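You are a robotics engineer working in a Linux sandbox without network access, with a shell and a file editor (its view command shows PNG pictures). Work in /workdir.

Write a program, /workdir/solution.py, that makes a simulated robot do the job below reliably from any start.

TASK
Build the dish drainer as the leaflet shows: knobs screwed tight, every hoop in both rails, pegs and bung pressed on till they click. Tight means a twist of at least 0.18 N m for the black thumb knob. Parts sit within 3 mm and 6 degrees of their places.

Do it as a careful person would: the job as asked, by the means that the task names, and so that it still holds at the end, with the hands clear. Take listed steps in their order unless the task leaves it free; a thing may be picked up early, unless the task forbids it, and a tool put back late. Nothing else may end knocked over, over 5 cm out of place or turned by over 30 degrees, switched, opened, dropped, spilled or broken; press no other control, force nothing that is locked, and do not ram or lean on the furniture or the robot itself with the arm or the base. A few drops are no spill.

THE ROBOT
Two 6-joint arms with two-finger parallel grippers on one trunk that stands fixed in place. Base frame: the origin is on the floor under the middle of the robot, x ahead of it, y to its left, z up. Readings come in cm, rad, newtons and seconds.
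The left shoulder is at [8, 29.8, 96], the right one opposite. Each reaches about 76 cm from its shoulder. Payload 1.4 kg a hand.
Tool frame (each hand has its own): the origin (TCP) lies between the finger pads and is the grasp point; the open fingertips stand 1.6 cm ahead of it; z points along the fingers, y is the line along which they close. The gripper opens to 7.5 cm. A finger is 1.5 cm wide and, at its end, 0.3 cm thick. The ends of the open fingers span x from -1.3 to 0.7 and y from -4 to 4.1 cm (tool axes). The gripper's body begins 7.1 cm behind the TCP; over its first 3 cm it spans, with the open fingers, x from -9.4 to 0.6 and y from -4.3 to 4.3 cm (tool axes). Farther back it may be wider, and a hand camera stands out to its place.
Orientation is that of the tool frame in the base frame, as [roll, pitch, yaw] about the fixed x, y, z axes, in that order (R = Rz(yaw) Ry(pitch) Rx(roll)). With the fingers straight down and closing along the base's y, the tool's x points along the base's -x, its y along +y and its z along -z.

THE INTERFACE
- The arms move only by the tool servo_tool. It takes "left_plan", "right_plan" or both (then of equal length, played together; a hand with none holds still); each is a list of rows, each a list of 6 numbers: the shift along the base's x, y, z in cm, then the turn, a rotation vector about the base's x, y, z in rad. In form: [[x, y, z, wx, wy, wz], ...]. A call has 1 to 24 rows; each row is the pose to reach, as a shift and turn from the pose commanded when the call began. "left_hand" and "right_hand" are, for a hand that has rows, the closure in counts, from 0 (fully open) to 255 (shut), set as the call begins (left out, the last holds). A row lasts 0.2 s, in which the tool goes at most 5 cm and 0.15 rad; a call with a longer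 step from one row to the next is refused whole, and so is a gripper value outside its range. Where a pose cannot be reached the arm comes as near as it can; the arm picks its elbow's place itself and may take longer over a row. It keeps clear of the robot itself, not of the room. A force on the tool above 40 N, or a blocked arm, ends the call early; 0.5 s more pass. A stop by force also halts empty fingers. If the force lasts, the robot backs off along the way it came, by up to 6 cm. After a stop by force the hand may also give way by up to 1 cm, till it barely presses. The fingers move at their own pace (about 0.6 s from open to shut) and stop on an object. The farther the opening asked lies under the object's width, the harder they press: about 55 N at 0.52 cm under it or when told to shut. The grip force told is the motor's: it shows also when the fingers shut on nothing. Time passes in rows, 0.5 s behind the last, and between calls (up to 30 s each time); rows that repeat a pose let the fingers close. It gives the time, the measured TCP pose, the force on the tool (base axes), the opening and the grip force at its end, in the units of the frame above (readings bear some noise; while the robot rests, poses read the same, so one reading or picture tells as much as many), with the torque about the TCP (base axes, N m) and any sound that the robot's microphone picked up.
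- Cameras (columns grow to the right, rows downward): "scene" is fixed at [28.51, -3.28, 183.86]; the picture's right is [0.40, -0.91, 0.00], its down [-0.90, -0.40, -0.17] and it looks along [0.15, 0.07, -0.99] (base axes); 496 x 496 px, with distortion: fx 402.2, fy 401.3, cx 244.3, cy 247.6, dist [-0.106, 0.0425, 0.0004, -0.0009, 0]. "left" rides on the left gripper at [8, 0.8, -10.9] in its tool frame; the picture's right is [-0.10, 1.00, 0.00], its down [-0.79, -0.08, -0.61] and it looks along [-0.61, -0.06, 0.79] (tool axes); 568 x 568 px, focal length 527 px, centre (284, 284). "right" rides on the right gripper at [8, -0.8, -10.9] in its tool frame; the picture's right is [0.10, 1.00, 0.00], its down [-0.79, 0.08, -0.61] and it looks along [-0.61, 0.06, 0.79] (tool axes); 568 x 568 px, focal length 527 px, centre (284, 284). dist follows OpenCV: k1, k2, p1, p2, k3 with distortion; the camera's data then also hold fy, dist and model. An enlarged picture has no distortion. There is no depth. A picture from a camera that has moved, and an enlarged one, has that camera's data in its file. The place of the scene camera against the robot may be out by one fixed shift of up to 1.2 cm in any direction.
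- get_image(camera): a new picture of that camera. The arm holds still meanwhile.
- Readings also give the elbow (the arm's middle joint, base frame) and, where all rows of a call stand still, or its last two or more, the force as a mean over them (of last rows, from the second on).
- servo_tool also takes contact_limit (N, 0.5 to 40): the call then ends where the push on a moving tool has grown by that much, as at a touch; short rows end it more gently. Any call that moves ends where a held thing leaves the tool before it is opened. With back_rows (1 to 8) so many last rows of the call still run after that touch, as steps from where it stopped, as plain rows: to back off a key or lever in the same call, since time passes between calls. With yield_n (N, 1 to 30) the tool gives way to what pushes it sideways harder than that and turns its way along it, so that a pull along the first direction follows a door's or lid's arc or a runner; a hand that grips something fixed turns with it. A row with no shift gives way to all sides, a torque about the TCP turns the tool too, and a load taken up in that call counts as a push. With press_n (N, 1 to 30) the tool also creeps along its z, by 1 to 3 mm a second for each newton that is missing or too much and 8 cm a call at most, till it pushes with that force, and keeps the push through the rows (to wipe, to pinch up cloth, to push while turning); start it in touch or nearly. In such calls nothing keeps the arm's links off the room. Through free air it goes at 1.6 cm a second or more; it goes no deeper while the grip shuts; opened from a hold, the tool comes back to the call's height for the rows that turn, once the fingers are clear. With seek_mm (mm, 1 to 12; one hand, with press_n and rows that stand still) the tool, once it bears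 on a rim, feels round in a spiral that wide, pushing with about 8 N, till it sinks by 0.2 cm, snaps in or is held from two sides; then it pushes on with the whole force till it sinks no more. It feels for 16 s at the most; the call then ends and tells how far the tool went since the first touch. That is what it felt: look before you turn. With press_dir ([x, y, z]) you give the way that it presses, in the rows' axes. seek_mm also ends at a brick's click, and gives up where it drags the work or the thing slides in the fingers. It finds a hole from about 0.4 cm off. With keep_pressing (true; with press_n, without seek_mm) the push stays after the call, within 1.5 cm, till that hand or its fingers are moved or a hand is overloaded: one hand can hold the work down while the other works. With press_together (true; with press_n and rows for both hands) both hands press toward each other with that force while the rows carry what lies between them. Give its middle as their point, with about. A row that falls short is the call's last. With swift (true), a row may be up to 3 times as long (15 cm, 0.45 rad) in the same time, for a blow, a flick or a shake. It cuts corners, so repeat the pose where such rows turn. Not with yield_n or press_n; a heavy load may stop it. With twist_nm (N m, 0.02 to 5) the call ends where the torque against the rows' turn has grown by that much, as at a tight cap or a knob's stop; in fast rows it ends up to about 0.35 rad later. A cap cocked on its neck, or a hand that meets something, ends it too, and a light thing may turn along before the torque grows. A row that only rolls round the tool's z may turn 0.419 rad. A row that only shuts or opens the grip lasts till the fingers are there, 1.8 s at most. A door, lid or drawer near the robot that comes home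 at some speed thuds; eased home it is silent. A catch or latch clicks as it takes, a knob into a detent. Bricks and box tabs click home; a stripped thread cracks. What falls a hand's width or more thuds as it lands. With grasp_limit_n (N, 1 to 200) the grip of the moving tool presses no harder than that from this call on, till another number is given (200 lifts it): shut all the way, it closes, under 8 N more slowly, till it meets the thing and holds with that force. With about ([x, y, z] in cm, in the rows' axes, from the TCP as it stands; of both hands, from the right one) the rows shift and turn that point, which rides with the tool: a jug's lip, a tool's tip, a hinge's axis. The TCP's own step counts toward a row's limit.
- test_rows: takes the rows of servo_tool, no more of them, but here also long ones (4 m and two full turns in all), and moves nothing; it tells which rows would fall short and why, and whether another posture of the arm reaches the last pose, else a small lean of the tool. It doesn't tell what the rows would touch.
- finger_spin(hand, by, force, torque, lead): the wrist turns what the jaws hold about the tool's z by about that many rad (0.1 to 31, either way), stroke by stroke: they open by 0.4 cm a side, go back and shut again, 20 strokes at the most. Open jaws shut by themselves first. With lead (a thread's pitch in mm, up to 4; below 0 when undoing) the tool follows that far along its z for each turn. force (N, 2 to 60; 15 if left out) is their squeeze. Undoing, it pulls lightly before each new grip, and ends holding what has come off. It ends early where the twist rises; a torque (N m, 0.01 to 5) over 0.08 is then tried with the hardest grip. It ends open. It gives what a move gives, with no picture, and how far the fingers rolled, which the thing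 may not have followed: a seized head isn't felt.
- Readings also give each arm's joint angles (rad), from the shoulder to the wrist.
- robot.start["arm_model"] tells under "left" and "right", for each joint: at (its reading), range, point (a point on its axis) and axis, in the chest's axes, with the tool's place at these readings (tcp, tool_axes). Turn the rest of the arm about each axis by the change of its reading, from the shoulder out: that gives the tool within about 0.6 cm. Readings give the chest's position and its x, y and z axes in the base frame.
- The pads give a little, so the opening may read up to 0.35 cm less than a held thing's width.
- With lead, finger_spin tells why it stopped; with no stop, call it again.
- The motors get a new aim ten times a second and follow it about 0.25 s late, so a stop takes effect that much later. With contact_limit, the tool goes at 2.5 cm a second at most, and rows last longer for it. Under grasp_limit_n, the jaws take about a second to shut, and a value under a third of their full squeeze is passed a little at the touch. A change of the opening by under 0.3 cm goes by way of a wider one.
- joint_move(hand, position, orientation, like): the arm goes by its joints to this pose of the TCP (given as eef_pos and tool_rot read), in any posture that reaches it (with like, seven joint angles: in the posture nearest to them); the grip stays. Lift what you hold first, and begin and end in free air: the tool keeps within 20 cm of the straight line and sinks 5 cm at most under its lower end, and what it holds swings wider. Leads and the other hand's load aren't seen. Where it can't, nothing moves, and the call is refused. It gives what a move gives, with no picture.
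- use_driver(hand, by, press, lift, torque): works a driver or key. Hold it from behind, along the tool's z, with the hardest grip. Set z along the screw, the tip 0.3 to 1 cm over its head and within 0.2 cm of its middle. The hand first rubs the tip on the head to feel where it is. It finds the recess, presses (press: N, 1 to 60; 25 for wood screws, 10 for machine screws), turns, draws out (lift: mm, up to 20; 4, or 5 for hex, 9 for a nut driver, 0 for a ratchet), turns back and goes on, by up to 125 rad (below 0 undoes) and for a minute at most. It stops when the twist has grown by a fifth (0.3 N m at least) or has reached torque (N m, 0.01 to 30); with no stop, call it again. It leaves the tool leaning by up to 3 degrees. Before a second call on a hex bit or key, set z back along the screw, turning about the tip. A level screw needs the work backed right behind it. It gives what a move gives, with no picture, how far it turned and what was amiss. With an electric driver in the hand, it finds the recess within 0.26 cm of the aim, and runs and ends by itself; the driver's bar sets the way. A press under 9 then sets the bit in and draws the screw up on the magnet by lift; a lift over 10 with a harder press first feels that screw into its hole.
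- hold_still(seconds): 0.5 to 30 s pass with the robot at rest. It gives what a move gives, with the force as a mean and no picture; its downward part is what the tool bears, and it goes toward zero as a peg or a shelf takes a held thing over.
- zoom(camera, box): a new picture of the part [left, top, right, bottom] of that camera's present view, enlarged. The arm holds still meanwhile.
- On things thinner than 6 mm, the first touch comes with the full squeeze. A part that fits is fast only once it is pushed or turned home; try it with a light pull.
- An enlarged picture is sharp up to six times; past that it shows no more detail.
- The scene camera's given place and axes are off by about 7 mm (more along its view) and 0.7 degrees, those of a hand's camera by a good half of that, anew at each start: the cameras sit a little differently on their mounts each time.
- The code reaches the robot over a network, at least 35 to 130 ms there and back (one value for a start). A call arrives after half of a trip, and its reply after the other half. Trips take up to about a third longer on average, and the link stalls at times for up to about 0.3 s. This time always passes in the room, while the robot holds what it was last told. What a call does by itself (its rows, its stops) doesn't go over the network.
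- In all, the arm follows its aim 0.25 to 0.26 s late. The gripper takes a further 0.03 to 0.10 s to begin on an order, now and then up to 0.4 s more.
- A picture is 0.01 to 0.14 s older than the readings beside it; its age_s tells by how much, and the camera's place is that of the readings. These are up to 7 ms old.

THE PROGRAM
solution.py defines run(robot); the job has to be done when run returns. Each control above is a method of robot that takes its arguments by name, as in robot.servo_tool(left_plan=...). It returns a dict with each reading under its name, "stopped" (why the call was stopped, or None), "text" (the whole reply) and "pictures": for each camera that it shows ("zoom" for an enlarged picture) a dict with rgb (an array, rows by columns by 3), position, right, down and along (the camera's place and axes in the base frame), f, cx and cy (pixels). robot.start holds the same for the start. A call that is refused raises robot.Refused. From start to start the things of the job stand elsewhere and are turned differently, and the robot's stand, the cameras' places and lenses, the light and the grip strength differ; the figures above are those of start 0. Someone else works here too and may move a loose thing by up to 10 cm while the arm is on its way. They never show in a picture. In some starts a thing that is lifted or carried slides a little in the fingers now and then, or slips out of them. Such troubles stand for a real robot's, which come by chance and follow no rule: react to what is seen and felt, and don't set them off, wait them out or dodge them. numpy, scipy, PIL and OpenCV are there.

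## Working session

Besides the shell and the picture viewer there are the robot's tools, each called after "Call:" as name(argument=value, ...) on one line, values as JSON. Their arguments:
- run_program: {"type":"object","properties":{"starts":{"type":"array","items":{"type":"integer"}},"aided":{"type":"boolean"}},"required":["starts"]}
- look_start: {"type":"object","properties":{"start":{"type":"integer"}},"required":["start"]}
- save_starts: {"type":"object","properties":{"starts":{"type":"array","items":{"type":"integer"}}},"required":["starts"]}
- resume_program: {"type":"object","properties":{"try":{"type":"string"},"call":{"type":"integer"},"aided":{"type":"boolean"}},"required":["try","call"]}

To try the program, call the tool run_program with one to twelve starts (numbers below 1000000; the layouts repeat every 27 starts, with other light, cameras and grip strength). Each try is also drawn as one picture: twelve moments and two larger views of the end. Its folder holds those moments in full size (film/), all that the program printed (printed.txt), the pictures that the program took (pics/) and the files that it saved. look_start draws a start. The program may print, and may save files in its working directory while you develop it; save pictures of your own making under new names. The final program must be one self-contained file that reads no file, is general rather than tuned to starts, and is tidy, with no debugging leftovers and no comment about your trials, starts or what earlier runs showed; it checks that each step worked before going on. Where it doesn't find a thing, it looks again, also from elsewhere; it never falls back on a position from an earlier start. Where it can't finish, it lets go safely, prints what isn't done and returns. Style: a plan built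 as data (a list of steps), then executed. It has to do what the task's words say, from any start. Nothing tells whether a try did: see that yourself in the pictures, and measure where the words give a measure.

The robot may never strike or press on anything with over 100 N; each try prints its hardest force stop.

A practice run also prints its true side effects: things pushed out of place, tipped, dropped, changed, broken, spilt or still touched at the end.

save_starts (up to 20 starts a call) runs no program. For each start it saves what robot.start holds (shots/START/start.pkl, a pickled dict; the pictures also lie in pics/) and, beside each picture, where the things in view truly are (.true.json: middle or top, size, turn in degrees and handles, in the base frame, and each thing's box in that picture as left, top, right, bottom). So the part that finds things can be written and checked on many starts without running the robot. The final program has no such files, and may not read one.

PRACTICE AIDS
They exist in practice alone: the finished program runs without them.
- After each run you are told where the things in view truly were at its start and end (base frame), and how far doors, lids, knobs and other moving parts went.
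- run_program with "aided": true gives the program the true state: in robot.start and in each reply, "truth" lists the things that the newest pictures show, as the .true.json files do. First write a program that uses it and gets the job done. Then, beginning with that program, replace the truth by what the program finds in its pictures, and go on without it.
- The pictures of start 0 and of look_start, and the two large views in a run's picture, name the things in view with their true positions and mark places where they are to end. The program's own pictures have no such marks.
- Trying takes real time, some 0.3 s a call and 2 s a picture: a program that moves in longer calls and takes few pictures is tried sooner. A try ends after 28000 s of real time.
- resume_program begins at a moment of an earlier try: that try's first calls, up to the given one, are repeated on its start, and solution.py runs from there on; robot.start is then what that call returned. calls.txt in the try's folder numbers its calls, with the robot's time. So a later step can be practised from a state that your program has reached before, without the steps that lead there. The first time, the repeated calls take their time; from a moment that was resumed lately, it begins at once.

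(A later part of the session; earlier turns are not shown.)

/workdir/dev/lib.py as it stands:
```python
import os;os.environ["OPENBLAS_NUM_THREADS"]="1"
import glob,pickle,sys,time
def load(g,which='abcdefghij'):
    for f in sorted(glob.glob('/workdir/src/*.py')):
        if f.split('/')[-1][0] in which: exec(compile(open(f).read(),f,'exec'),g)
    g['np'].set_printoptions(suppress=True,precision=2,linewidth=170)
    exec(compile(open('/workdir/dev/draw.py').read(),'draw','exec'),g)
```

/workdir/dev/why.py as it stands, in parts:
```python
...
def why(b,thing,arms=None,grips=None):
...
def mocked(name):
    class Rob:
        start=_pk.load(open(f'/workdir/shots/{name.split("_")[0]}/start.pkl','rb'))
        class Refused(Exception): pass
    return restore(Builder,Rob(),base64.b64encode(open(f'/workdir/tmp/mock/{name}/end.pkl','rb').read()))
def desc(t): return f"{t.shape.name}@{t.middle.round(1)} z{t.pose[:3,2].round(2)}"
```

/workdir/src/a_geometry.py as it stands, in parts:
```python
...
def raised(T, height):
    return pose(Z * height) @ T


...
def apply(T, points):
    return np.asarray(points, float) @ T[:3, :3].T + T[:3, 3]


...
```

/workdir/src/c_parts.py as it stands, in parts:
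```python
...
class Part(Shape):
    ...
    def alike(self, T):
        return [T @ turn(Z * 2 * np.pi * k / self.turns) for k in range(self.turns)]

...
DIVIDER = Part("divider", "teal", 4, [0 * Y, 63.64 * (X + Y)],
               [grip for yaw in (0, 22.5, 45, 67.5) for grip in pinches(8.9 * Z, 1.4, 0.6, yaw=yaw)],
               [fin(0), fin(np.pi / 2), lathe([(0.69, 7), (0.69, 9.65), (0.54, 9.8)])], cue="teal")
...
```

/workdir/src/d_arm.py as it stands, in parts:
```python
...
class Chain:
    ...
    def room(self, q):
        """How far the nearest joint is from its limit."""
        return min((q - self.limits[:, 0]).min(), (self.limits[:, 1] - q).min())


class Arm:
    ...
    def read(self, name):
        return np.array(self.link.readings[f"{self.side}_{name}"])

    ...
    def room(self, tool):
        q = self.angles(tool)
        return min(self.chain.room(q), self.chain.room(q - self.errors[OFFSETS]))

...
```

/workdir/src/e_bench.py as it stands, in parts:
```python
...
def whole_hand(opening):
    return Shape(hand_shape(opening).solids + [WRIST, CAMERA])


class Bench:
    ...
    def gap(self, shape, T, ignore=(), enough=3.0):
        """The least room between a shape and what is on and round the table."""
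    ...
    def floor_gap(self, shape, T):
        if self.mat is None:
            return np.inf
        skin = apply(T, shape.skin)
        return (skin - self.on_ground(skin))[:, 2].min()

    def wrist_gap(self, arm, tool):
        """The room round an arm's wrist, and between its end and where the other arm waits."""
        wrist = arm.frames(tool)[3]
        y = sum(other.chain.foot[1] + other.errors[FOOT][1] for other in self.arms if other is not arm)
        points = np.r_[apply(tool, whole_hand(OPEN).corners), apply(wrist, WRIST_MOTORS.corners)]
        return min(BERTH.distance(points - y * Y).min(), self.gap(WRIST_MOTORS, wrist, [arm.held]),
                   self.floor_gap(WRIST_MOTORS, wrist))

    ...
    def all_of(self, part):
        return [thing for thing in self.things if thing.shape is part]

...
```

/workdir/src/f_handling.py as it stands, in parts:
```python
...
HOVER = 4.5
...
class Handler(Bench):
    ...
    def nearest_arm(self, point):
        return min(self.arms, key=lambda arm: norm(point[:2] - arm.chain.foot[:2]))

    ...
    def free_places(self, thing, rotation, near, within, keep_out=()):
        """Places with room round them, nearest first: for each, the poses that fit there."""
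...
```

```bash
cd /workdir; cat src/e_bench.py
```

```text
# ---------------------------------------------------------------- the bench

MAT_THICKNESS = 0.7
HIGHEST_TABLE = 77.0
TALLEST = 11.5
TRUNK = {"platform": block((-30, 16.5), (-45, 45), (0, 90)), "shoulders": block((-30, 12.5), (-37, 37), (0, 101))}
BERTH = block((-15, 36), (-12.5, 12.5), (0, 140))
STOCK = {STAND: 1, RAIL: 2, DIVIDER: 1, PEG: 3, BUNG: 1, CUP: 1, KNOB: 4, HOOP: 6}


class Match(namedtuple("Match", "likeness pose view count leaning", defaults=(1000, False))):
    """Matches in one view are ranked by how many edges speak for them."""

    @property
    def evidence(self):
        return (self.likeness - 0.35 - 0.06 * self.leaning) * self.count

    @property
    def upright(self):
        return self.pose[2, 2] > 0.99

    def __lt__(self, other):
        return self.evidence < other.evidence

    def __gt__(self, other):
        return self.evidence > other.evidence


class Thing:
    """A shape on the table. It is sure once it has been seen from close by."""

    def __init__(self, shape, T):
        self.shape, self.pose, self.origin = shape, T, T
        self.mounted = self.leaning = False
        self.sure = shape is HOOP

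    @property
    def middle(self):
        return apply(self.pose, self.shape.middle)


@lru_cache(maxsize=64)
def whole_hand(opening):
    return Shape(hand_shape(opening).solids + [WRIST, CAMERA])


class Bench:
    """What is known of the table, and how the arms get about over it."""

    def __init__(self, robot):
        self.link = Link(robot)
        self.arms = [Arm(self.link, side) for side in ("left", "right")]
        self.at_work = None
        self.things, self.refuted = [], []
        self.furniture = dict(TRUNK)
        self.lots = np.random.default_rng(0)
        self.table = HIGHEST_TABLE
        self.mat = self.mat_yaw = self.area = self.base = None
        self.scene_error = np.eye(4)
        self.scene_balance = np.ones(3)
        self.whole_scene = None

    def gap(self, shape, T, ignore=(), enough=3.0):
        """The least room between a shape and what is on and round the table."""
        skin = apply(T, shape.skin)
        low, high = skin.min(0) - enough, skin.max(0) + enough
        least = min([enough] + [solid.distance(skin).min() for solid in self.furniture.values()
                                if not solid.beyond(low, high)])
        back = inv(T)
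        for thing in self.things:
            if least <= 0 or thing in ignore:
                continue
            at = thing.pose[:3, 3]
            if norm(at - np.clip(at, low, high)) > thing.shape.radius:
                continue
            points = apply(back @ thing.pose, thing.shape.skin).T.copy()
            for solid in shape.solids:
                near = (abs(points - solid.middle[:, None]) < solid.half[:, None] + least).all(0)
                if near.any():
                    least = min(least, solid.distance(points.T[near]).min())
        return least

    def floor_gap(self, shape, T):
        if self.mat is None:
            return np.inf
        skin = apply(T, shape.skin)
        return (skin - self.on_ground(skin))[:, 2].min()

    def wrist_gap(self, arm, tool):
        """The room round an arm's wrist, and between its end and where the other arm waits."""
        wrist = arm.frames(tool)[3]
        y = sum(other.chain.foot[1] + other.errors[FOOT][1] for other in self.arms if other is not arm)
        points = np.r_[apply(tool, whole_hand(OPEN).corners), apply(wrist, WRIST_MOTORS.corners)]
        return min(BERTH.distance(points - y * Y).min(), self.gap(WRIST_MOTORS, wrist, [arm.held]),
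                   self.floor_gap(WRIST_MOTORS, wrist))

    def arm_gap(self, arm, tool):
        moving = [(whole_hand(round(arm.opening, 1)), tool)]
        if arm.held:
            moving.append((arm.held.shape, tool @ arm.hold))
        gaps = [min(self.gap(*each, [arm.held]), self.floor_gap(*each)) for each in moving]
        return min(self.wrist_gap(arm, tool), *gaps)

    def routes(self, arm, start, goal, detours):
        """Ways between two poses: over ever greater heights or, as detours, drawn by lot."""
        def lifted(tool, height):
            q = arm.angles(raised(tool, max(height - tool[2, 3], 0)))
            limits = arm.chain.limits + [0.06, -0.06]
            return np.clip(np.clip(q, *limits.T), *(limits.T + arm.errors[OFFSETS]))

        for rise in self.lots.uniform(6, 28, 100) if detours else (0, 3, 6, 10, 14, 20, 28):
            height = min(start[2, 3], goal[2, 3]) + rise
            first, last = (lifted(pose(self.lots.normal(0, 3 * detours, 3)) @ end, height) for end in (start, goal))
            middle = [np.where(self.lots.random(6) < 0.5, first, last)] if detours else []
            corners, poses = [arm.angles(start), first, *middle, last, arm.angles(goal)], []
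            for a, b in zip(corners, corners[1:]):
                count = int((abs(b - a) / [0.07, 0.08, 0.1, 0.1, 0.1, 0.12]).max()) + 1
                poses += [arm.placed(q) for q in np.linspace(a, b, count + 1)[1:]]
            yield poses

    def travel(self, arm, goal, rest=3):
        """Goes to a pose by the lowest way that is clear."""
        def tightness(poses):
            """Less than the usual room will do only next to a tight start or goal."""
            total = 0
            for tool in poses:
                wish = min([2.5] + [gap + 0.3 * norm(change(end, tool) * [1, 1, 1, 8, 8, 8]) for end, gap in ends])
                gap = self.arm_gap(arm, tool) + 0.3
                if gap < min(wish, 0.8):
                    return np.inf
                total += max(wish - gap, 0)
            return total

        ends = [(end, self.arm_gap(arm, end)) for end in (arm.aim, goal)]
        least, best = np.inf, None
        for detours in (False, True):
            for poses in self.routes(arm, arm.aim, goal, detours):
                if least and (cost := tightness(poses)) < least:
                    least, best = cost, poses
            if best:
                arm.play(best, rest)
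                return
        raise Trouble(f"the {arm.side} arm has no clear way")

    def park(self, arm):
        home = pose(arm.chain.foot + arm.errors[FOOT] + [16, 0, 8], downward(0, 20))
        if norm(change(arm.aim, home)) > 0.5:
            self.travel(arm, home, rest=0)

    def scene_view(self, points=None):
        """An enlarged picture from the fixed camera, of some points or of all it sees."""
        size = len(self.link.robot.start["pictures"]["scene"]["rgb"])
        box = [0, 0, size, size] if points is None else self.whole_scene.box_round(points)
        picture = self.link.picture("scene", box)
        bodies = []
        for arm in self.arms:
            bodies += whole_hand(round(arm.opening, 1)).bodies(arm.tool, 2.0)
            bodies += [(LINK, T, 1.0) for T in arm.frames(arm.tool)[1:3]]
        return View(picture, self.scene_error @ camera_of(picture), bodies, self.scene_balance)

    def find_base(self):
        view = self.whole_scene = self.scene_view()
        places = np.array(list(itertools.product(range(30, 80), range(-35, 35), (70, 75, 80))), float)
        stances = [turn(Z * yaw * DEG) for yaw in range(0, 360, 5)]
        fits = [fit(BASE, T, [view], (1, 1, 3, 0.7, 0.7, 3)) for T in search(BASE, view, stances, places, 0.7)]
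        rough = max(fits, key=lambda found: found.support).pose
        view = self.scene_view(apply(rough, circle(HALF_LENGTH + 4, 0)))
        fits = [fit(BASE, rough @ turn(Z * yaw), [view], (0.6, 0.6, 1.5, 0.5, 0.5, 1)) for yaw in (0, np.pi)]
        found = max(fits, key=lambda found: found.support)
        if found.support < 0.35:
            raise Trouble("the base is not to be seen")
        self.scene_balance = self.scene_balance * view.whitening(apply(found.pose, WHITE_FLOOR))
        level = turn(swing(found.pose[:3, 2], Z), found.pose[:3, 3])
        self.scene_error = level @ self.scene_error
        self.base = Thing(BASE, level @ found.pose)
        self.things = [self.base]
        self.whole_scene = self.scene_view()
        x, _, z = self.base.pose[:3, 3]
        self.furniture["leaflet"] = block((x + 14, 150), (-150, 150), (0, z + 35))

    def viewpoints(self, arm, targets, distance, count, lean=1.0):
        """Clear poses, drawn by lot, from which the hand camera faces one of the targets."""
        found = []
        for _ in range(40 * count):
            axes = downward(*self.lots.uniform((-110, -30, -30), (110, 40, 30)) * lean)
            target = targets[self.lots.integers(len(targets))]
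            tool = pose(target - axes @ apply(arm.mount, distance * unit(Z - 0.15 * Y)), axes)
            if arm.room(tool) > 0.15 and self.arm_gap(arm, tool) > 2.5:
                found.append(tool)
            if len(found) == count:
                break
        return found

    def calibrate(self, arm):
        """Finds the errors of an arm's readings by looking at the base from many sides."""
        base, used = self.base.pose, [np.zeros(6)]
        arm.sightings = []
        for k in range(20):
            first = len(used) == 1
            targets = apply(base, [(0, 0, 0)] if first else [(0, y, 0) for y in (-13, -8, 0, 8, 13)])
            options = self.viewpoints(arm, targets, 42 if first else (34, 38, 31)[k % 3], 25, 0.4 if first else 1)
            if not options:
                continue
            tool = max(options, key=lambda T: norm((arm.angles(T) - used) * [2, 1, 1, 1, 2, 1], axis=1).min())
            arm.set_opening((OPEN, 2.5, 5.0, 1.0)[k % 4])
            self.travel(arm, tool)
            picture = self.link.picture(arm.side)
            in_hand = View(picture, arm.mount)
            found = fit(hand_shape(round(arm.opening, 2)), np.eye(4), [in_hand],
                        np.full(6, 0.3 if first else 0.08), frame=pose(in_hand.eye))
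            if found.support > 0.5:
                arm.note(None, inv(found.pose) @ in_hand.camera, found.information, 0.05)
                arm.calibrate()
            view = arm.view(picture)
            doubt = np.array([1, 1, 1, 2, 2, 2]) * max(1.2 - 0.2 * len(used), 0.3)
            guesses = [base]
            if len(used) < 4:
                places = base[:3, 3] + list(itertools.product(range(-10, 11), range(-10, 11), (-4, -2, 0, 2, 4)))
                stances = [pose(rotation=rot(Z * yaw * DEG) @ base[:3, :3]) for yaw in range(-9, 10, 3)]
                guesses += search(BASE, view, stances, places, 0.7)
            fits = [fit(BASE, T, [view], doubt, frame=pose(view.eye)) for T in guesses]
            fits = [fit(BASE, found.pose, [view], doubt / 2, frame=pose(view.eye)) for found in fits]
            found = max(fits, key=lambda found: (found.support - 0.2) * found.count)
            if found.support > 0.45:
                arm.note(arm.reading, base @ inv(found.pose) @ view.camera, found.information, 0.06)
                used.append(arm.angles(tool))
                if first:
                    arm.balance = arm.balance * view.whitening(apply(found.pose, WHITE_FLOOR))
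                if (arm.calibrate() < 6)[[s[0] is not None for s in arm.sightings]].sum() >= 12:
                    break
        else:
            raise Trouble(f"the {arm.side} arm could not be calibrated")
        arm.set_opening(OPEN)

    def shift_base(self, T):
        """Takes a new pose for the base and for all that is mounted on it."""
        motion = T @ inv(self.base.pose)
        for thing in self.things:
            if thing.mounted or thing is self.base:
                thing.pose = motion @ thing.pose

    def level_base(self):
        T = self.base.pose
        self.shift_base(pose([*T[:2, 3], self.table + MAT_THICKNESS], rot(Z * math.atan2(T[1, 0], T[0, 0]))))

    def assembly(self):
        """The base with its rails, and the bodies that may hide them."""
        members = [self.base] + [rail for rail in self.all_of(RAIL) if rail.mounted]
        shape = Assembly([(thing.shape, inv(self.base.pose) @ thing.pose) for thing in members])
        return shape, self.bodies(*members)

    def refind_base(self, view):
        """Looks for the base anywhere near its last place; tells whether it was there."""
        self.level_base()
        shape, bodies = self.assembly()
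        T = self.base.pose
        stances = [pose(rotation=rot(Z * yaw * DEG) @ T[:3, :3]) for yaw in range(-24, 25, 2)]
        fits = [fit(shape, guess, [view], (0.5, 0.5, 0.15, 0.2, 0.2, 1.5), bodies)
                for guess in search(shape, view, stances, grid(T[:3, 3], 12, 12, 0.6), 0.5)]
        found = max(fits, key=lambda found: (found.support - 0.2) * found.count)
        if found.support > 0.45:
            self.shift_base(found.pose)
            self.level_base()
        return found.support > 0.45

    def find_fixture(self, shape, places, rotation=np.eye(3)):
        view = self.whole_scene
        stances = [pose(rotation=rot(Z * yaw * DEG) @ rotation) for yaw in range(-30, 31, 2)]
        fits = [fit(shape, T, [view], (1, 1, 1e-3, 1e-3, 1e-3, 2)) for T in search(shape, view, stances, places, 0.8)]
        return max(fits, key=lambda found: found.support)

    def find_mat(self):
        """Takes the table, and the walls round it, from where the mat lies."""
        base = self.base.pose
        found = self.find_fixture(MAT, grid(base[:3, 3], 20, 25, 1.0), base[:3, :3])
        if found.support < 0.4:
            raise Trouble("the mat is not to be seen")
        self.table = base[2, 3] - MAT_THICKNESS
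        self.mat, self.mat_yaw = Solid(apply(found.pose, MAT.solids[0].points)), rotvec(found.pose)[2]
        (near, right, _), (far, left, _) = self.mat.points.min(0), self.mat.points.max(0)
        self.furniture["wall"] = block((-50, 150), (right - 99, right - 17.5), (0, 200))
        self.area = np.array([(near - 4, right - 18), (far + 18, left + 17.5)])

    def find_leaflet(self):
        behind = np.r_[self.mat.points[:, 0].max() + 9, self.mat.middle[1], self.table]
        found = self.find_fixture(LEAFLET, grid(behind, 10, 40, 1.0))
        if found.support > 0.4:
            self.furniture["leaflet"] = Solid(apply(found.pose, LEAFLET.solids[0].points))

    def inside_mat(self, points):
        return -self.mat.distance(np.c_[points[:, :2], np.full(len(points), self.table - 20)])

    def on_ground(self, points):
        """The points brought down onto the table, the mat or the base."""
        z = self.table + MAT_THICKNESS * (self.inside_mat(points) > 0)
        in_base = (abs(apply(inv(self.base.pose), points)[:, :2]) < (HALF_WIDTH, HALF_LENGTH)).all(1)
        return np.c_[points[:, :2], np.where(in_base, self.base.pose[2, 3] + FLOOR, z)]

    def bodies(self, *but):
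        return [(self.furniture["leaflet"], np.eye(4), 0.5)] + [
            body for thing in self.things if thing not in but
            for body in thing.shape.bodies(thing.pose, -0.15 if thing is self.base else 0.15)]

    def in_sight(self, view, points, bodies):
        return view.shows(points) & ~hidden(view.eye, points, view.hidden_by + bodies)

    def match(self, part, guess, view, bodies, slack, lean=0.02):
        """Fits a part to a view; the likeness, from 0 to 1, counts outline and colour.

        Shifting or turning may move the part's sides by slack, and tilting by lean.
        """
        if self.in_sight(view, apply(guess, part.inner), bodies).mean() < 0.2:
            return Match(0.0, guess, view)
        turns = np.array([lean, lean, slack]) / np.sqrt(guess[:3, :3] ** 2 @ part.leverage ** 2) / DEG
        found = fit(part, guess, [view], (slack, slack, min(slack, 0.3), *turns), bodies,
                    pose(apply(guess, part.middle)))
        seen = self.in_sight(view, apply(found.pose, part.inner), bodies).mean()
        swatch = apply(found.pose, part.swatch)
        swatch = swatch[self.in_sight(view, swatch, bodies)]
        coloured = view.has_colour(part.colour, swatch).sum() / max(len(swatch), 1)
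        likeness = found.support * min(coloured / 0.85, 1) * min(seen / 0.45, 0.8 + 0.2 * seen)
        usual = guess[2, :3] @ part.rests[0][2, :3] > 0.8
        return Match(likeness * (1.0 if usual else 0.95), found.pose, view, found.count)

    def spot(self, part, view, places, bodies, keep=4, lean=0.02):
        """The best matches for a part at rest on one of the places."""
        places = self.on_ground(places)
        places = places[((places[:, :2] > self.area[0]) & (places[:, :2] < self.area[1])).all(1)]
        middles = [places + apply(rest, part.swatch.mean(0)) for rest in part.rests]
        places = places[np.any([view.has_colour(part.colour, middle) for middle in middles], axis=0)]
        places = places[self.in_sight(view, places + apply(part.rests[0], part.middle), bodies)]
        if not len(places):
            return []
        slack = 0.3 + part.radius / 80
        guesses = [guess for k, rest in enumerate(part.rests)
                   for guess in search(part, view, part.stances(rest, 2 * slack), places, slack, 2 if k else keep)]
        return [self.match(part, guess, view, bodies, slack, lean) for guess in guesses]

    def all_of(self, part):
        return [thing for thing in self.things if thing.shape is part]

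    def missing(self):
        return [part for part, count in STOCK.items() if len(self.all_of(part)) < count]

    def vacant(self, part, T, but=None):
        """Whether a part could be there without passing through a known thing."""
        inner = apply(T, part.inner)
        inside = [solid.distance(apply(inv(at), inner)) < 0 for solid, at, _ in self.bodies(but)]
        within = [solid.distance(apply(inv(T) @ thing.pose, thing.shape.skin)).min()
                  for thing in self.things if thing is not but for solid in part.solids]
        return np.any(inside, axis=0).mean() < 0.15 and min(within) > -0.9

    def agreement(self, part, matches):
        """How well two views from different places, and no earlier close look, speak for a part."""
        best = max(matches)
        second = max((m.likeness for m in matches if norm(m.view.eye - best.view.eye) > 8), default=0)
        middle = apply(best.pose, part.middle)
        doubts = sum(thing.shape is part and norm(thing.middle - middle) < 1.5 for thing in self.refuted)
        return min(best.likeness, second + 0.1) - 0.1 * doubts

    def take_stock(self, views, leads):
        """Adds the missing things that the newest view and one from elsewhere agree on."""
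        places = grid(np.r_[self.area.mean(0), self.table], *np.ptp(self.area, axis=0) / 2, 0.5)

        for part in STOCK:
            if part not in self.missing() or (part in (RAIL, HOOP) and not self.all_of(STAND)):
                continue
            bodies, bar = self.bodies(), max(0.74 - 0.012 * len(views), 0.72 * part.usual_likeness, 0.45)
            for matches in leads[part]:
                matches.append(self.match(part, max(matches).pose, views[-1], bodies, 0.4, 0.2))
            for new in self.spot(part, views[-1], places, bodies, 3 + 2 * STOCK[part], 0.2):
                if new.likeness > 0.4 and self.vacant(part, new.pose):
                    leads[part].append([new] + [self.match(part, new.pose, view, bodies, 0.4, 0.2) for view in views[:-1]])
            for matches in sorted(leads[part], key=lambda lead: -self.agreement(part, lead)):
                T = max(matches, key=lambda m: m.likeness - norm(m.view.eye - m.pose[:3, 3]) / 300).pose
                if self.agreement(part, matches) > bar and part in self.missing() and self.vacant(part, T):
                    self.things.append(Thing(part, T))
                    if part is STAND:
                        self.things += [Thing(HOOP, T @ slot) for slot in STAND_SLOTS]

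    def sweep(self):
        """Views of the table, first from the fixed camera, then by hand wherever least was seen."""
        cells = grid(np.r_[self.area.mean(0), self.table + 2], *np.ptp(self.area, axis=0) / 2, 3.0)
        cells = cells[self.furniture["leaflet"].distance(cells) > 0]
        weights = 1 / (1 + (np.maximum(-self.inside_mat(cells), 0) / 6) ** 2)
        tiles = list(grid(np.r_[self.mat.middle[:2] + [4, 0], self.table], 14, 42, 28))
        for thing in self.refuted[-1:]:
            weights += 3 * (norm(cells - thing.middle, axis=1) < 14)
            tiles.insert(0, thing.middle)
        for middle in tiles:
            yield self.scene_view(middle + circle(24, 3))
        while True:
            options = []
            for arm in self.arms:
                targets = self.lots.choice(cells, 40, p=weights / weights.sum())
                for tool in self.viewpoints(arm, targets, self.lots.uniform(32, 44), 12):
                    blank = arm.foresight(tool)
                    shown = blank.shows(cells, 30) & self.in_sight(blank, cells, self.bodies())
                    options.append((shown * np.minimum(48 / norm(cells - blank.eye, axis=1), 1) ** 3, arm, tool))
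            shown, arm, tool = max(options, key=lambda option: option[0] @ weights)
            weights = weights * (1 - 0.8 * shown)
            self.call_on(arm)
            self.travel(arm, tool)
            yield arm.look()

    def survey(self):
        """Looks round until nothing is missing."""
        self.call_on(None)
        views, leads = [], {part: [] for part in STOCK}
        for view in itertools.islice(self.sweep(), 30):
            views.append(view)
            self.take_stock(views, leads)
            view.cues.clear()
            if not self.missing():
                return
        raise Trouble(f"a {self.missing()[0].name} is not to be found")

    @contextlib.contextmanager
    def keeping_high(self):
        """Keeps the hands above anything that may stand on the table."""
        self.furniture["unseen"] = block((18, 150), (-150, 150), (0, self.table + TALLEST))
        try:
            yield
        finally:
            del self.furniture["unseen"]

    def call_on(self, arm):
        """Gets every other arm out of the way, first the one that has been at work."""
        for other in sorted(self.arms, key=lambda other: other is not self.at_work):
            if other is not arm:
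                self.park(other)
        self.at_work = arm
```

```bash
cd /workdir; cat src/d_arm.py; cat dev/why.py; cat dev/ml.sh; cat dev/l.sh
```

```text
# ---------------------------------------------------------------- arms

OPEN = 7.5
STIFFNESS = np.array([80, 80, 80, 10, 10, 10]) * 100.0  # N cm per rad

# What calibration finds, and how large each error may be expected to be.
OFFSETS, SAG, FOOT, TIP, MOUNT = np.split(np.arange(24), [6, 12, 15, 18])
ERROR_SIZES = np.repeat([3 * DEG, 1 * DEG, 1.5, 0.6, 0.35, 0.5 * DEG], [6, 6, 3, 3, 3, 3])


class Trouble(Exception):
    """Something did not go as planned; the step may be tried again."""


class Link:
    """The robot, its newest readings, and the arm whose order it is known to hold."""

    def __init__(self, robot):
        self.robot = robot
        self.readings = robot.start
        self.heard = ""
        self.in_step = None

    def call(self, name, **arguments):
        try:
            reply = getattr(self.robot, name)(**arguments)
        except self.robot.Refused as refusal:
            raise Trouble(f"{name} was refused: {refusal}") from None
        if "left_eef_pos" in reply:
            self.readings = reply
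        self.heard += str(reply.get("heard", ""))
        return reply

    def picture(self, camera, box=None):
        if box is None:
            return self.call("get_image", camera=camera)["pictures"][camera]
        return self.call("zoom", camera=camera, box=box)["pictures"]["zoom"]


class Chain:
    """An arm's links. Its angles count from the upright, stretched arm."""

    AXES = (Z, Y, Y, Y, X, Z)

    def __init__(self, model, chest):
        at, limits, points, axes = (np.delete(model[key], 2, axis=0)
                                    for key in ("at", "range", "point", "axis"))
        points = points + chest
        tool = pose(np.add(model["tcp"], chest), np.transpose(model["tool_axes"]))
        wrist = points[5] + axes[5] * ((points[4] - points[5]) @ axes[5])
        self.foot = np.r_[points[0, :2], points[1, 2]]
        self.lengths = norm(np.diff([self.foot, *points[1:4], wrist], axis=0), axis=1)
        self.steps = [self.foot, *(self.lengths[:, None] * [X, Z, Z, Z]), np.zeros(3)]
        self.to_tool = (tool[:3, 3] - wrist) @ tool[:3, :3]
        q = self.angles(tool)
        signs = np.sign((self.joint_axes(self.frames(q)) * axes).sum(1))
        self.limits = np.sort(q[:, None] + signs[:, None] * (limits - at[:, None]))
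        self.limits[2, 0] = 0.3

    def frames(self, q):
        """The frame behind each joint, then the tool's."""
        found = [np.eye(4)]
        for step, axis, value in zip(self.steps, self.AXES, q):
            found.append(found[-1] @ pose(step, rot(axis * value)))
        return np.array(found[1:] + [found[-1] @ pose(self.to_tool)])

    def tool(self, q):
        return self.frames(q)[-1]

    def joint_axes(self, frames):
        return np.einsum("kij,kj->ki", frames[:6, :3, :3], self.AXES)

    def torques(self, q, point, force):
        """What a force at a point of the tool does to each joint."""
        frames = self.frames(q)
        levers = apply(frames[-1], point) - frames[:6, :3, 3]
        return (np.cross(levers, force) * self.joint_axes(frames)).sum(1)

    def angles(self, tool):
        out, upper, fore, last = self.lengths
        x, y, z = tool[:3, 3] - tool[:3, :3] @ self.to_tool - self.foot
        heading = math.atan2(y, x)
        R = rot(-Z * heading) @ tool[:3, :3]
        slope = math.atan2(R[0, 2], R[2, 2]) % (2 * np.pi)
        r, z = math.hypot(x, y) - out - last * math.sin(slope), z - last * math.cos(slope)
        cosine = (r * r + z * z - upper ** 2 - fore ** 2) / (2 * upper * fore)
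        elbow = math.acos(max(-1, min(1, cosine)))
        shoulder = math.atan2(r, z) - math.atan2(fore * math.sin(elbow), upper + fore * math.cos(elbow))
        return np.array([heading, shoulder, elbow, slope - shoulder - elbow,
                         math.atan2(-R[1, 2], math.hypot(R[1, 0], R[1, 1])), math.atan2(R[1, 0], R[1, 1])])

    def room(self, q):
        """How far the nearest joint is from its limit."""
        return min((q - self.limits[:, 0]).min(), (self.limits[:, 1] - q).min())


class Arm:
    """One arm, driven in true poses: its calibration stands between them and the readings."""

    def __init__(self, link, side):
        start = link.robot.start
        self.link, self.side = link, side
        self.chain = Chain(start["arm_model"][side], start["chest position"])
        self.order = self.reading
        self.given_mount = inv(self.reading) @ camera_of(start["pictures"][side])
        self.errors = np.zeros(len(ERROR_SIZES))
        self.sightings = []
        self.balance = np.ones(3)
        self.held = self.grip = None
        self.hold = np.eye(4)

    def read(self, name):
        return np.array(self.link.readings[f"{self.side}_{name}"])

    @property
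    def reading(self):
        return pose(self.read("eef_pos"), Rotation.from_euler("xyz", self.read("tool_rot")).as_matrix())

    @property
    def opening(self):
        return max(float(self.read("gripper_width")), 0.0)

    @property
    def gripping(self):
        return self.held is not None and abs(self.opening - self.grip.width + 0.1) < 0.3

    @property
    def tool(self):
        return self.corrected(self.reading, self.errors)

    @property
    def aim(self):
        return self.corrected(self.order, self.errors)

    def joint_errors(self, q, errors):
        return errors[OFFSETS] + errors[SAG] * self.chain.torques(q, (-4, 0, -12), -Z / 30)

    def corrected(self, reading, errors):
        q = self.chain.angles(reading)
        return pose(errors[FOOT]) @ self.chain.tool(q + self.joint_errors(q, errors)) @ pose(errors[TIP])

    def uncorrected(self, tool):
        true = q = self.angles(tool)
        for _ in range(2):
            q = true - self.joint_errors(q, self.errors)
        return self.chain.tool(q)

    def angles(self, tool):
        return self.chain.angles(pose(-self.errors[FOOT]) @ tool @ pose(-self.errors[TIP]))

    def placed(self, q):
        return pose(self.errors[FOOT]) @ self.chain.tool(q) @ pose(self.errors[TIP])

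    def frames(self, tool):
        return pose(self.errors[FOOT]) @ self.chain.frames(self.angles(tool))

    def room(self, tool):
        q = self.angles(tool)
        return min(self.chain.room(q), self.chain.room(q - self.errors[OFFSETS]))

    @property
    def mount(self):
        return changed(self.given_mount, self.errors[MOUNT])

    def view(self, picture):
        tool = self.tool
        return View(picture, tool @ self.mount, hand_shape(round(self.opening, 1)).bodies(tool, 0.12), self.balance)

    def foresight(self, tool):
        """What the camera would take in from a pose, with the hand open."""
        blank = self.link.robot.start["pictures"][self.side]
        return View(blank, tool @ self.mount, hand_shape(OPEN).bodies(tool, 0.6))

    def look(self):
        return self.view(self.link.picture(self.side))

    def note(self, reading, camera, information, slack):
        """Keeps where the camera was found: in the room or, with no reading, on the hand."""
        doubt = inv(information + 1e-2 * np.eye(6))
        doubt += np.diag(np.repeat([slack, 2 * slack * DEG], 3) ** 2)
        self.sightings.append((reading, camera, inv(np.linalg.cholesky(doubt))))

    def calibrate(self):
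        """Fits the errors to all sightings; returns how far off each of them is left."""
        def misses(scaled):
            errors = scaled * ERROR_SIZES
            mount = changed(self.given_mount, errors[MOUNT])
            return np.concatenate([scaled] + [
                weight @ change(camera, mount if reading is None else self.corrected(reading, errors) @ mount)
                for reading, camera, weight in self.sightings])

        result = least_squares(misses, self.errors / ERROR_SIZES + 1e-2, loss="soft_l1", f_scale=2,
                               max_nfev=25, ftol=1e-4)
        self.errors = result.x * ERROR_SIZES
        return norm(result.fun[len(ERROR_SIZES):].reshape(-1, 6), axis=1)

    def renew_order(self):
        """A stop or a move by joints leaves the robot with orders of its own; this sets a known one."""
        reading = self.reading
        with contextlib.suppress(Trouble):
            self.link.call("joint_move", hand=self.side, position=self.read("eef_pos").tolist(),
                           orientation=self.read("tool_rot").tolist(), like=self.read("joint angles").tolist())
            self.order, self.link.in_step = reading, self

    def play(self, poses, rest=0, **options):
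        """Moves through true poses, a row each if the speed limits allow; tells of a wanted stop."""
        if poses and self.link.in_step is not self:
            self.renew_order()
        orders, haste = [self.order], 3 if options.get("swift") else 1
        for tool in poses:
            orders += between(orders[-1], self.uncorrected(tool), 4.8 * haste, 0.145 * haste)
        orders = orders[1:] + orders[-1:] * rest
        for first in range(0, len(orders), 24):
            batch = orders[first:first + 24]
            options[f"{self.side}_plan"] = [change(self.order, T).tolist() for T in batch]
            reply = self.link.call("servo_tool", **options)
            self.order = batch[-1]
            if reply["stopped"] or "short" in reply["text"]:
                self.order, self.link.in_step = self.reading, None
                if reply["stopped"] and options.keys() & {"twist_nm", "press_n", "contact_limit"}:
                    return True
                if poses or reply["stopped"]:
                    raise Trouble(f"the {self.side} arm was stopped: {reply['stopped'] or 'out of reach'}")
        return False

    def line(self, tool, pace=1.5, rest=0):
        self.play(between(self.aim, tool, pace, 0.1), rest)

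    def pushing(self, tool, force):
        """The order under which the soft arm, held at a pose, pushes with a force."""
        q = self.angles(tool)
        return self.placed(q + self.chain.torques(q, (0, 0, 0), force) / STIFFNESS)

    def press(self, force, rest=5, **options):
        """Bears straight down with a force."""
        down = unit(change(self.order, self.uncorrected(raised(self.aim, -1)))[:3])
        self.play([], rest, press_n=force, press_dir=down.tolist(), **options)
        self.order, self.link.in_step = self.reading, None

    def set_opening(self, opening):
        counts = int(np.clip(round(255 * (1 - opening / OPEN)), 0, 255))
        self.play([], rest=2, **{f"{self.side}_hand": counts})


# why(b, thing): the reasons for which each grip fails
def why(b,thing,arms=None,grips=None):
    from collections import Counter
    part=thing.shape;gap=b.floor_gap(part,thing.pose)
    starts=part.alike(raised(thing.pose,-max(gap,-0.4) if gap<0.3 else 0))
    for arm in arms or b.arms:
        C=Counter();best={}
        for grip in grips or part.grips:
            hand=whole_hand(round(grip.width+1,1))
            for T in starts:
                tool=T@grip.tool
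                if tool[2,2]>-.25: continue
                tests=[('room',lambda:arm.room(tool)-.06),('room up',lambda:arm.room(raised(tool,HOVER))-.06),('floor',lambda:b.floor_gap(hand,tool)-.1),('gap',lambda:b.gap(hand,tool,(),.3)-.25),('gap up',lambda:min(b.gap(hand,backed(tool,h),()) for h in (0,1.5,3,HOVER))-.25),('wrist',lambda:min(b.wrist_gap(arm,raised(tool,h)) for h in (0,HOVER))-1)]
                for n,f in tests:
                    v=f()
                    if v<=0: break
                else: n='ok'
                C[n]+=1
                if v>best.get(n,(-99,))[0]: best[n]=(round(v,2),grip.pitch,tool[:3,2].round(2),tool[:3,0].round(2))
        print(arm.side,dict(C))
        for k,v in best.items(): print('   ',k,v)

def mocked(name):
    class Rob:
        start=_pk.load(open(f'/workdir/shots/{name.split("_")[0]}/start.pkl','rb'))
        class Refused(Exception): pass
    return restore(Builder,Rob(),base64.b64encode(open(f'/workdir/tmp/mock/{name}/end.pkl','rb').read()))
def desc(t): return f"{t.shape.name}@{t.middle.round(1)} z{t.pose[:3,2].round(2)}"
#!/bin/bash
grep -v "fit#\|LET_GO\|sight\|ready\|enter\| -> \|INSPECT\|CHECK_BASE\|PUT_DOWN" /workdir/tmp/mock/$1/log.txt | sed -n "/$2/,\$p" | head -$3 | tr -s ' '| sed 's/\[\([0-9]*\) p[0-9]* [0-9]*s\]/\1/' | cut -c1-170; echo
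#!/bin/bash
# l.sh run from to [width]: log without any fits
grep -v "fit#\|False .'stops so far[^']*'\]\|LET_GO\|PUT_DOWN\|SNAP\|CHECKPOINT" /workdir/runs/$1/log.txt | awk -v a=${2:-0} -v b=${3:-99999} '{n=substr($1,2)+0; if(n>=a&&n<=b)print}' | tr -s ' ' | sed 's/^\[\([0-9]*\) \(p[0-9]*\) [0-9]*s\]/\1 \2/; s/\[ /[/g; s/ \]/]/g; s/; the commanded pose is now the measured one//' | cut -c1-${4:-170}
```

```bash
cd /workdir; cat dev/off.py | head -40; cat dev/ed.py; ls tmp/mock; cat dev/harness.py
```

```text
# offline: b=offline('012_start9',130)
import sys;sys.path.insert(0,'/workdir/dev')
from lib import *
load(globals())
import base64,pickle as _pk
_h=open('/workdir/dev/harness.py').read()
_D={}
exec(_h[_h.index('def _nm'):_h.index('def fit(')]);exec(_h[_h.index('_SH='):_h.index('def checkpoint')]);exec(_h[_h.index('def restore'):_h.index('_run=run')])
def offline(name,n):
    R=Run(name);rd=[m[3] for m in R.D['moves'] if m[0]<=n][-1]
    class Rob:
        start=rd
        class Refused(Exception): pass
    b=restore(globals().get('Builder',Handler),Rob(),base64.b64encode(open(f'{R.dir}/cp_{n}.pkl','rb').read()))
    return b,R
def plot(b,extra=(),path='/workdir/tmp/a.png'):
    im=np.full((420,780,3),255,np.uint8);px=lambda P:np.c_[390-P[:,1]*6,(85-P[:,0])*6].astype(np.int32)
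    def poly(P,c,t=1): cv2.polylines(im,[cv2.convexHull(px(P))],True,c,t)
    poly(b.mat.points,(255,150,100))
    for s in b.furniture.values(): poly(s.points,(150,150,150))
    for t in b.things:
        for s in t.shape.solids: poly(apply(t.pose,s.points),(0,0,0))
    for P in extra: poly(P,(0,0,255))
    cv2.imwrite(path,im)
def ed(f,*pairs):
    import glob
    p=glob.glob(f'/workdir/src/{f}_*.py')[0] if len(f)==1 else '/workdir/'+f;s=open(p).read()
    for a,b in zip(pairs[::2],pairs[1::2]):
        if isinstance(a,tuple):
            i=s.index(a[0]);j=s.index(a[1],i+1) if a[1] else len(s);s=s[:i]+b+s[j:]
        else:
            assert s.count(a)==1,(s.count(a),a);s=s.replace(a,b)
    open(p,'w').write(s)
0_0
0_1
0_2
10_0
10_1
10_2
11_0
11_1
11_2
12_0
12_1
12_2
13_0
13_1
13_2
14_0
14_1
14_2
15_0
15_1
15_2
16_0
16_1
16_2
1_0
1_1
1_2
2_0
2_1
2_2
3_0
4_0
4_1
4_2
5_0
5_1
5_2
6_0
6_1
6_2
7_0
7_1
7_2
8_0
8_1
8_2
9_0
9_1
9_2

# ================= DEV HARNESS
import pickle as _pk, sys as _sys, time as _time, traceback as _tb
np.set_printoptions(suppress=True,precision=2,linewidth=200)
_D=dict(views=[],fits=[],calls=0,pics=0,log=open('log.txt','w'),moves=[],t=0)
def say(*a): print(f"[{_D['calls']} p{_D['pics']-1} {_D['t']:.0f}s]",*a,file=_D['log'],flush=True)
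def _six(v): return np.asarray(v)*[1,1,1,57.3,57.3,57.3]
_call=Link.call
class _Over(Exception): pass
_T0=_time.time()
def _c(self,name,**k):
    if _time.time()-_T0>globals().get('LIMIT',4200): raise _Over()
    try: r=_call(self,name,**k)
    except Trouble as e: say('REFUSED',e);raise
    if name=='joint_move' and (r['time_s']-_D['t']>1.6 or norm(np.subtract(k['position'],r[k['hand']+'_eef_pos']))>.25): say('JM',r['time_s']-_D['t'],np.subtract(r[k['hand']+'_eef_pos'],k['position']))
    _D['calls']+=1;_D['t']=r.get('time_s',_D['t'])
    for p in r.get('pictures',{}).values(): p['n']=_D['pics'];p['cam']=k.get('camera');_D['pics']+=1
    if r.get('truth') and r.get('pictures'): _D.setdefault('truth',[]).append((_D['calls'],_D['pics']-1,r['truth']))
    L=[l for l in r['text'].split('\n') if l and not l.startswith(('left_','right_','chest','time_s','stops so far')) and 'allow a turn' not in l]
    if r['stopped'] or L and name not in('get_image','zoom'): say('REPLY',name,bool(r['stopped']),L)
    if 'left_eef_pos' in r: _D['moves'].append((_D['calls'],name,{a:b for a,b in k.items() if 'plan' not in a},{a:b for a,b in r.items() if a not in('pictures','text','truth')}))
    return r
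Link.call=_c
_vinit=View.__init__
def _v(self,picture,camera,hidden_by=(),balance=1.):
    _vinit(self,picture,camera,hidden_by,balance);self.id=len(_D['views'])
    if 'n' not in picture: return
    _D['views'].append(dict({a:b for a,b in picture.items() if a!='rgb'},camera=camera,balance=balance,hidden=[(s.points if len(s.points)<60 else s.points[::3],T,m) for s,T,m in hidden_by]))
View.__init__=_v
_fit=fit
def _nm(shape): return getattr(shape,'name',None) or next((k for k,v in globals().items() if v is shape),type(shape).__name__)
def fit(shape,guess,views,spread,bodies=(),frame=None):
    f=_fit(shape,guess,views,spread,bodies,frame)
    _D['fits'].append(dict(shape=_nm(shape),guess=guess,views=[v.id for v in views],spread=spread,frame=frame,pose=f.pose,support=f.support,count=f.count,call=_D['calls'],by=_sys._getframe(1).f_code.co_name,info=f.information))
    say(f"  fit#{len(_D['fits'])-1} {_D['fits'][-1]['by']} {_nm(shape)} s={f.support:.2f} n={f.count} at {f.pose[:3,3]} d={_six(change(guess,f.pose))}")
    return f
def _dump(): _pk.dump({k:_D[k] for k in _D if k!='log'},open('log.pkl','wb'))
def _fmt(a):
    if isinstance(a,Thing): return f"{_nm(a.shape)}@{a.pose[:3,3]} T{angle(a.pose[:3,2],Z)/DEG:.0f}"
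    if isinstance(a,Arm): return a.side
    if isinstance(a,View): return f"v{a.id}"
    if isinstance(a,np.ndarray): return str(a[:3,3]) if a.shape==(4,4) else str(a) if a.size<7 else ''
    if isinstance(a,Move): return f"move({a.arm.side} c={a.cost:.1f} g={a.grip.cost:.2f} z0={(a.start@a.grip.tool)[:3,2]} to {a.end[:3,3]} x1={(a.end@a.grip.tool)[:3,0]})"
    if isinstance(a,(str,int,float)): return f"{a:.2f}" if isinstance(a,float) else str(a)
    return getattr(a,'name','')
def _wrap(cls,n):
    f=getattr(cls,n)
    def g(self,*a,**k):
        say(n.upper(),*map(_fmt,a))
        try: r=f(self,*a,**k)
        except Trouble as e:
            if not hasattr(e,'said'): e.said=1;say('TROUBLE in',n,e)
            raise
        if isinstance(r,np.ndarray): say('  ->',_six(r))
        elif isinstance(r,(float,bool,np.bool_)) and not(n=='examine' and r): say('  ->',_fmt(r) or r)
        return r
    setattr(cls,n,g)
for _n in 'survey examine grasp put_down let_go set_aside pull_base check_base recover inspect tighten stow regrip snap'.split(): _wrap(Builder,_n)
def _around(n):
    f=getattr(Builder,n)
    def g(self,arm,seat,*a):
        if n=='enter': say('   ready',self.standoff(arm,seat).ravel())
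        r=f(self,arm,seat,*a)
        say('  ',n,r if n=='enter' else '',self.standoff(arm,seat).ravel(),'hold',_six(change(inv(arm.grip.tool),arm.hold)),'F',arm.read('contact_force'),arm.read('torque')[2],self.link.heard);return r
    setattr(Builder,n,g)
for _n in('sight','enter'): _around(_n)
_aud=Builder.audit
def _au(self,view,*but):
    was={t:t.sure for t in self.things};r=_aud(self,view,*but)
    for t in was:
        if was[t]!=t.sure: say('AUDIT','sure' if t.sure else 'GONE',_fmt(t))
    return r
Builder.audit=_au
_att=Builder.attempt
def _a(self,step):
    say('=====',step.name);r=_att(self,step)
    if self.all_of(STAND) and not globals().get('MOCK'): checkpoint(self,step.name);_dump()
    elif not r and self.all_of(STAND): checkpoint(self);__import__('os').rename(f"cp_{_D['calls']}.pkl",'end.pkl')
    return r
Builder.attempt=_a
_play=Arm.play
def _p(self,*a,**k):
    r=_play(self,*a,**k)
    if _sys._getframe(1).f_code.co_name in('tighten','screw'): say('   turn',k,r,'M',self.read('torque'),'F',self.read('contact_force'),'lag',_six(change(self.order,self.reading))[5].round(1),'j6',self.read('joint angles')[6])
    return r
Arm.play=_p
_SH={_nm(s):s for s in [BASE,*STOCK]}
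def checkpoint(b,name=''):
    s={k:v for k,v in b.__dict__.items() if k not in('refuted','at_work','link','arms','things','base','furniture','mat','whole_scene')}
    w=b.whole_scene;th=lambda t:dict(t.__dict__,shape=_nm(t.shape))
    st={k:v for k,v in b.link.robot.start.items() if k!='pictures'};st['pictures']={c:dict(p,rgb=p['rgb'].shape) for c,p in b.link.robot.start['pictures'].items()}
    _pk.dump(dict(s=s,start=st,arms=[{k:v for k,v in a.__dict__.items() if k in('order','given_mount','errors','balance','friction')} for a in b.arms],things=[th(t) for t in b.things],furn={k:v.points for k,v in b.furniture.items()},mat=b.mat.points,whole=(w.f,w.centre,w.raw.shape,w.camera),calls=_D['calls']),open(f"cp_{_D['calls']}.pkl",'wb'));say('CHECKPOINT',_D['calls'],name)
def restore(cls,robot,data):
    import base64;c=_pk.loads(base64.b64decode(data));now=robot.start;st=c['start']
    for p in st['pictures'].values(): p['rgb']=np.zeros(p['rgb'],np.uint8)
    class R:
        start=st
        def __getattr__(s,n): return getattr(robot,n)
    b=cls(R());b.link.readings=now;b.__dict__.update(c['s']);b.things=[];_D['calls']=c['calls']
    if 'left_eef_pos' not in now: b.link.call('hold_still',seconds=.5)
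    for a,d in zip(b.arms,c['arms']): a.__dict__.update(d)
    for d in c['things']: t=Thing(None,None);t.sure=True;t.__dict__.update(d,shape=_SH[d['shape']]);b.things.append(t)
    b.mat_yaw=b.mat_yaw or 0.;b.base=b.things[0];b.furniture={k:Solid(v) for k,v in c['furn'].items()};b.mat=Solid(c['mat']);f,ce,sh,cam=c['whole']
    b.whole_scene=View(dict(rgb=np.zeros(sh,np.uint8),f=f,cx=ce[0]+.5,cy=ce[1]+.5),cam)
    return b
_run=run
def run(robot):
    global _T0;t=_T0=_time.time()
    try: _run(robot)
    except Exception: _tb.print_exc(file=_sys.stdout)
    finally: print('calls',_D['calls'],'pics',_D['pics'],'sim',_D['t'],'real',round(_time.time()-t),'cpu',round(_time.process_time()));_dump()
```

```bash
cd /workdir; cat > tmp/t1.py <<'E'
exec(open('/workdir/dev/off.py').read());exec(open('/workdir/dev/why.py').read())
b=mocked('16_1');t=b.all_of(DIVIDER)[0];print(desc(t))
print(DIVIDER.rests[1].round(2))
arm=b.nearest_arm(t.middle)
from collections import Counter
for ends in itertools.islice(b.free_places(t,DIVIDER.rests[1][:3,:3],arm.chain.foot+36*X,36),3):
    print(len(ends),apply(ends[0],DIVIDER.middle))
    C=Counter();best={}
    for T0 in ends:
      for grip in DIVIDER.grips:
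        if not 40<abs(grip.pitch)<70: continue
        hand=whole_hand(2.4)
        for T in DIVIDER.alike(T0):
            tool=T@grip.tool
            if tool[2,2]>-.25: continue
            tests=[('room',lambda:arm.room(tool)-.06),('room up',lambda:arm.room(raised(tool,HOVER))-.06),('floor',lambda:b.floor_gap(hand,tool)-.1),('gap',lambda:b.gap(hand,tool,[t],.3)-.25),('wrist',lambda:min(b.wrist_gap(arm,raised(tool,h)) for h in (0,HOVER))-1)]
            for n,f in tests:
                v=f()
                if v<=0: break
            else: n='ok'
            C[n,grip.pitch]+=1
    print(sorted(C.items()))
E
python tmp/t1.py
```

```text
divider@[ 43.7 -47.2  75.9] z[ 0.01 -1.   -0.  ]
[[ 0.5   0.5   0.71 -3.46]
 [ 0.5   0.5  -0.71  3.46]
 [-0.71  0.71 -0.    1.86]
 [ 0.    0.    0.    1.  ]]
4 [ 43.5  -36.    76.56]
[(('floor', np.float64(-67.5)), 2), (('floor', np.float64(-60.0)), 4), (('floor', np.float64(-52.5)), 2), (('floor', np.float64(-45.0)), 4), (('floor', np.float64(60.0)), 2), (('floor', np.float64(67.5)), 2), (('gap', np.float64(-67.5)), 4), (('gap', np.float64(-60.0)), 4), (('gap', np.float64(-52.5)), 4), (('gap', np.float64(-45.0)), 2), (('ok', np.float64(-67.5)), 4), (('ok', np.float64(-60.0)), 4), (('ok', np.float64(-52.5)), 4), (('ok', np.float64(-45.0)), 4), (('room', np.float64(-67.5)), 16), (('room', np.float64(-60.0)), 14), (('room', np.float64(-52.5)), 16), (('room', np.float64(-45.0)), 16), (('room', np.float64(45.0)), 28), (('room', np.float64(52.5)), 28), (('room', np.float64(60.0)), 26), (('room', np.float64(67.5)), 26), (('wrist', np.float64(-67.5)), 2), (('wrist', np.float64(-60.0)), 2), (('wrist', np.float64(-52.5)), 2), (('wrist', np.float64(-45.0)), 2)]
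2 [ 37.5  -36.    76.56]
[(('floor', np.float64(67.5)), 2), (('gap', np.float64(67.5)), 4), (('room', np.float64(-67.5)), 14), (('room', np.float64(-60.0)), 14), (('room', np.float64(-52.5)), 14), (('room', np.float64(-45.0)), 14), (('room', np.float64(45.0)), 14), (('room', np.float64(52.5)), 14), (('room', np.float64(60.0)), 12), (('room', np.float64(67.5)), 8), (('room up', np.float64(60.0)), 2)]
22 [ 48.   -36.    76.56]
[(('floor', np.float64(-67.5)), 14), (('floor', np.float64(-60.0)), 14), (('floor', np.float64(-52.5)), 18), (('floor', np.float64(-45.0)), 34), (('floor', np.float64(45.0)), 22), (('floor', np.float64(52.5)), 14), (('floor', np.float64(60.0)), 16), (('floor', np.float64(67.5)), 8), (('gap', np.float64(-67.5)), 46), (('gap', np.float64(-60.0)), 54), (('gap', np.float64(-52.5)), 50), (('gap', np.float64(-45.0)), 36), (('gap', np.float64(52.5)), 4), (('gap', np.float64(60.0)), 4), (('gap', np.float64(67.5)), 14), (('ok', np.float64(-67.5)), 16), (('ok', np.float64(-60.0)), 10), (('ok', np.float64(-52.5)), 12), (('ok', np.float64(-45.0)), 6), (('room', np.float64(-67.5)), 74), (('room', np.float64(-60.0)), 72), (('room', np.float64(-52.5)), 72), (('room', np.float64(-45.0)), 74), (('room', np.float64(45.0)), 132), (('room', np.float64(52.5)), 136), (('room', np.float64(60.0)), 132), (('room', np.float64(67.5)), 132), (('room up', np.float64(-67.5)), 2), (('room up', np.float64(-60.0)), 2), (('room up', np.float64(-45.0)), 2), (('room up', np.float64(60.0)), 2), (('wrist', np.float64(-67.5)), 2), (('wrist', np.float64(-60.0)), 2), (('wrist', np.float64(-52.5)), 2), (('wrist', np.float64(-45.0)), 2)]
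```

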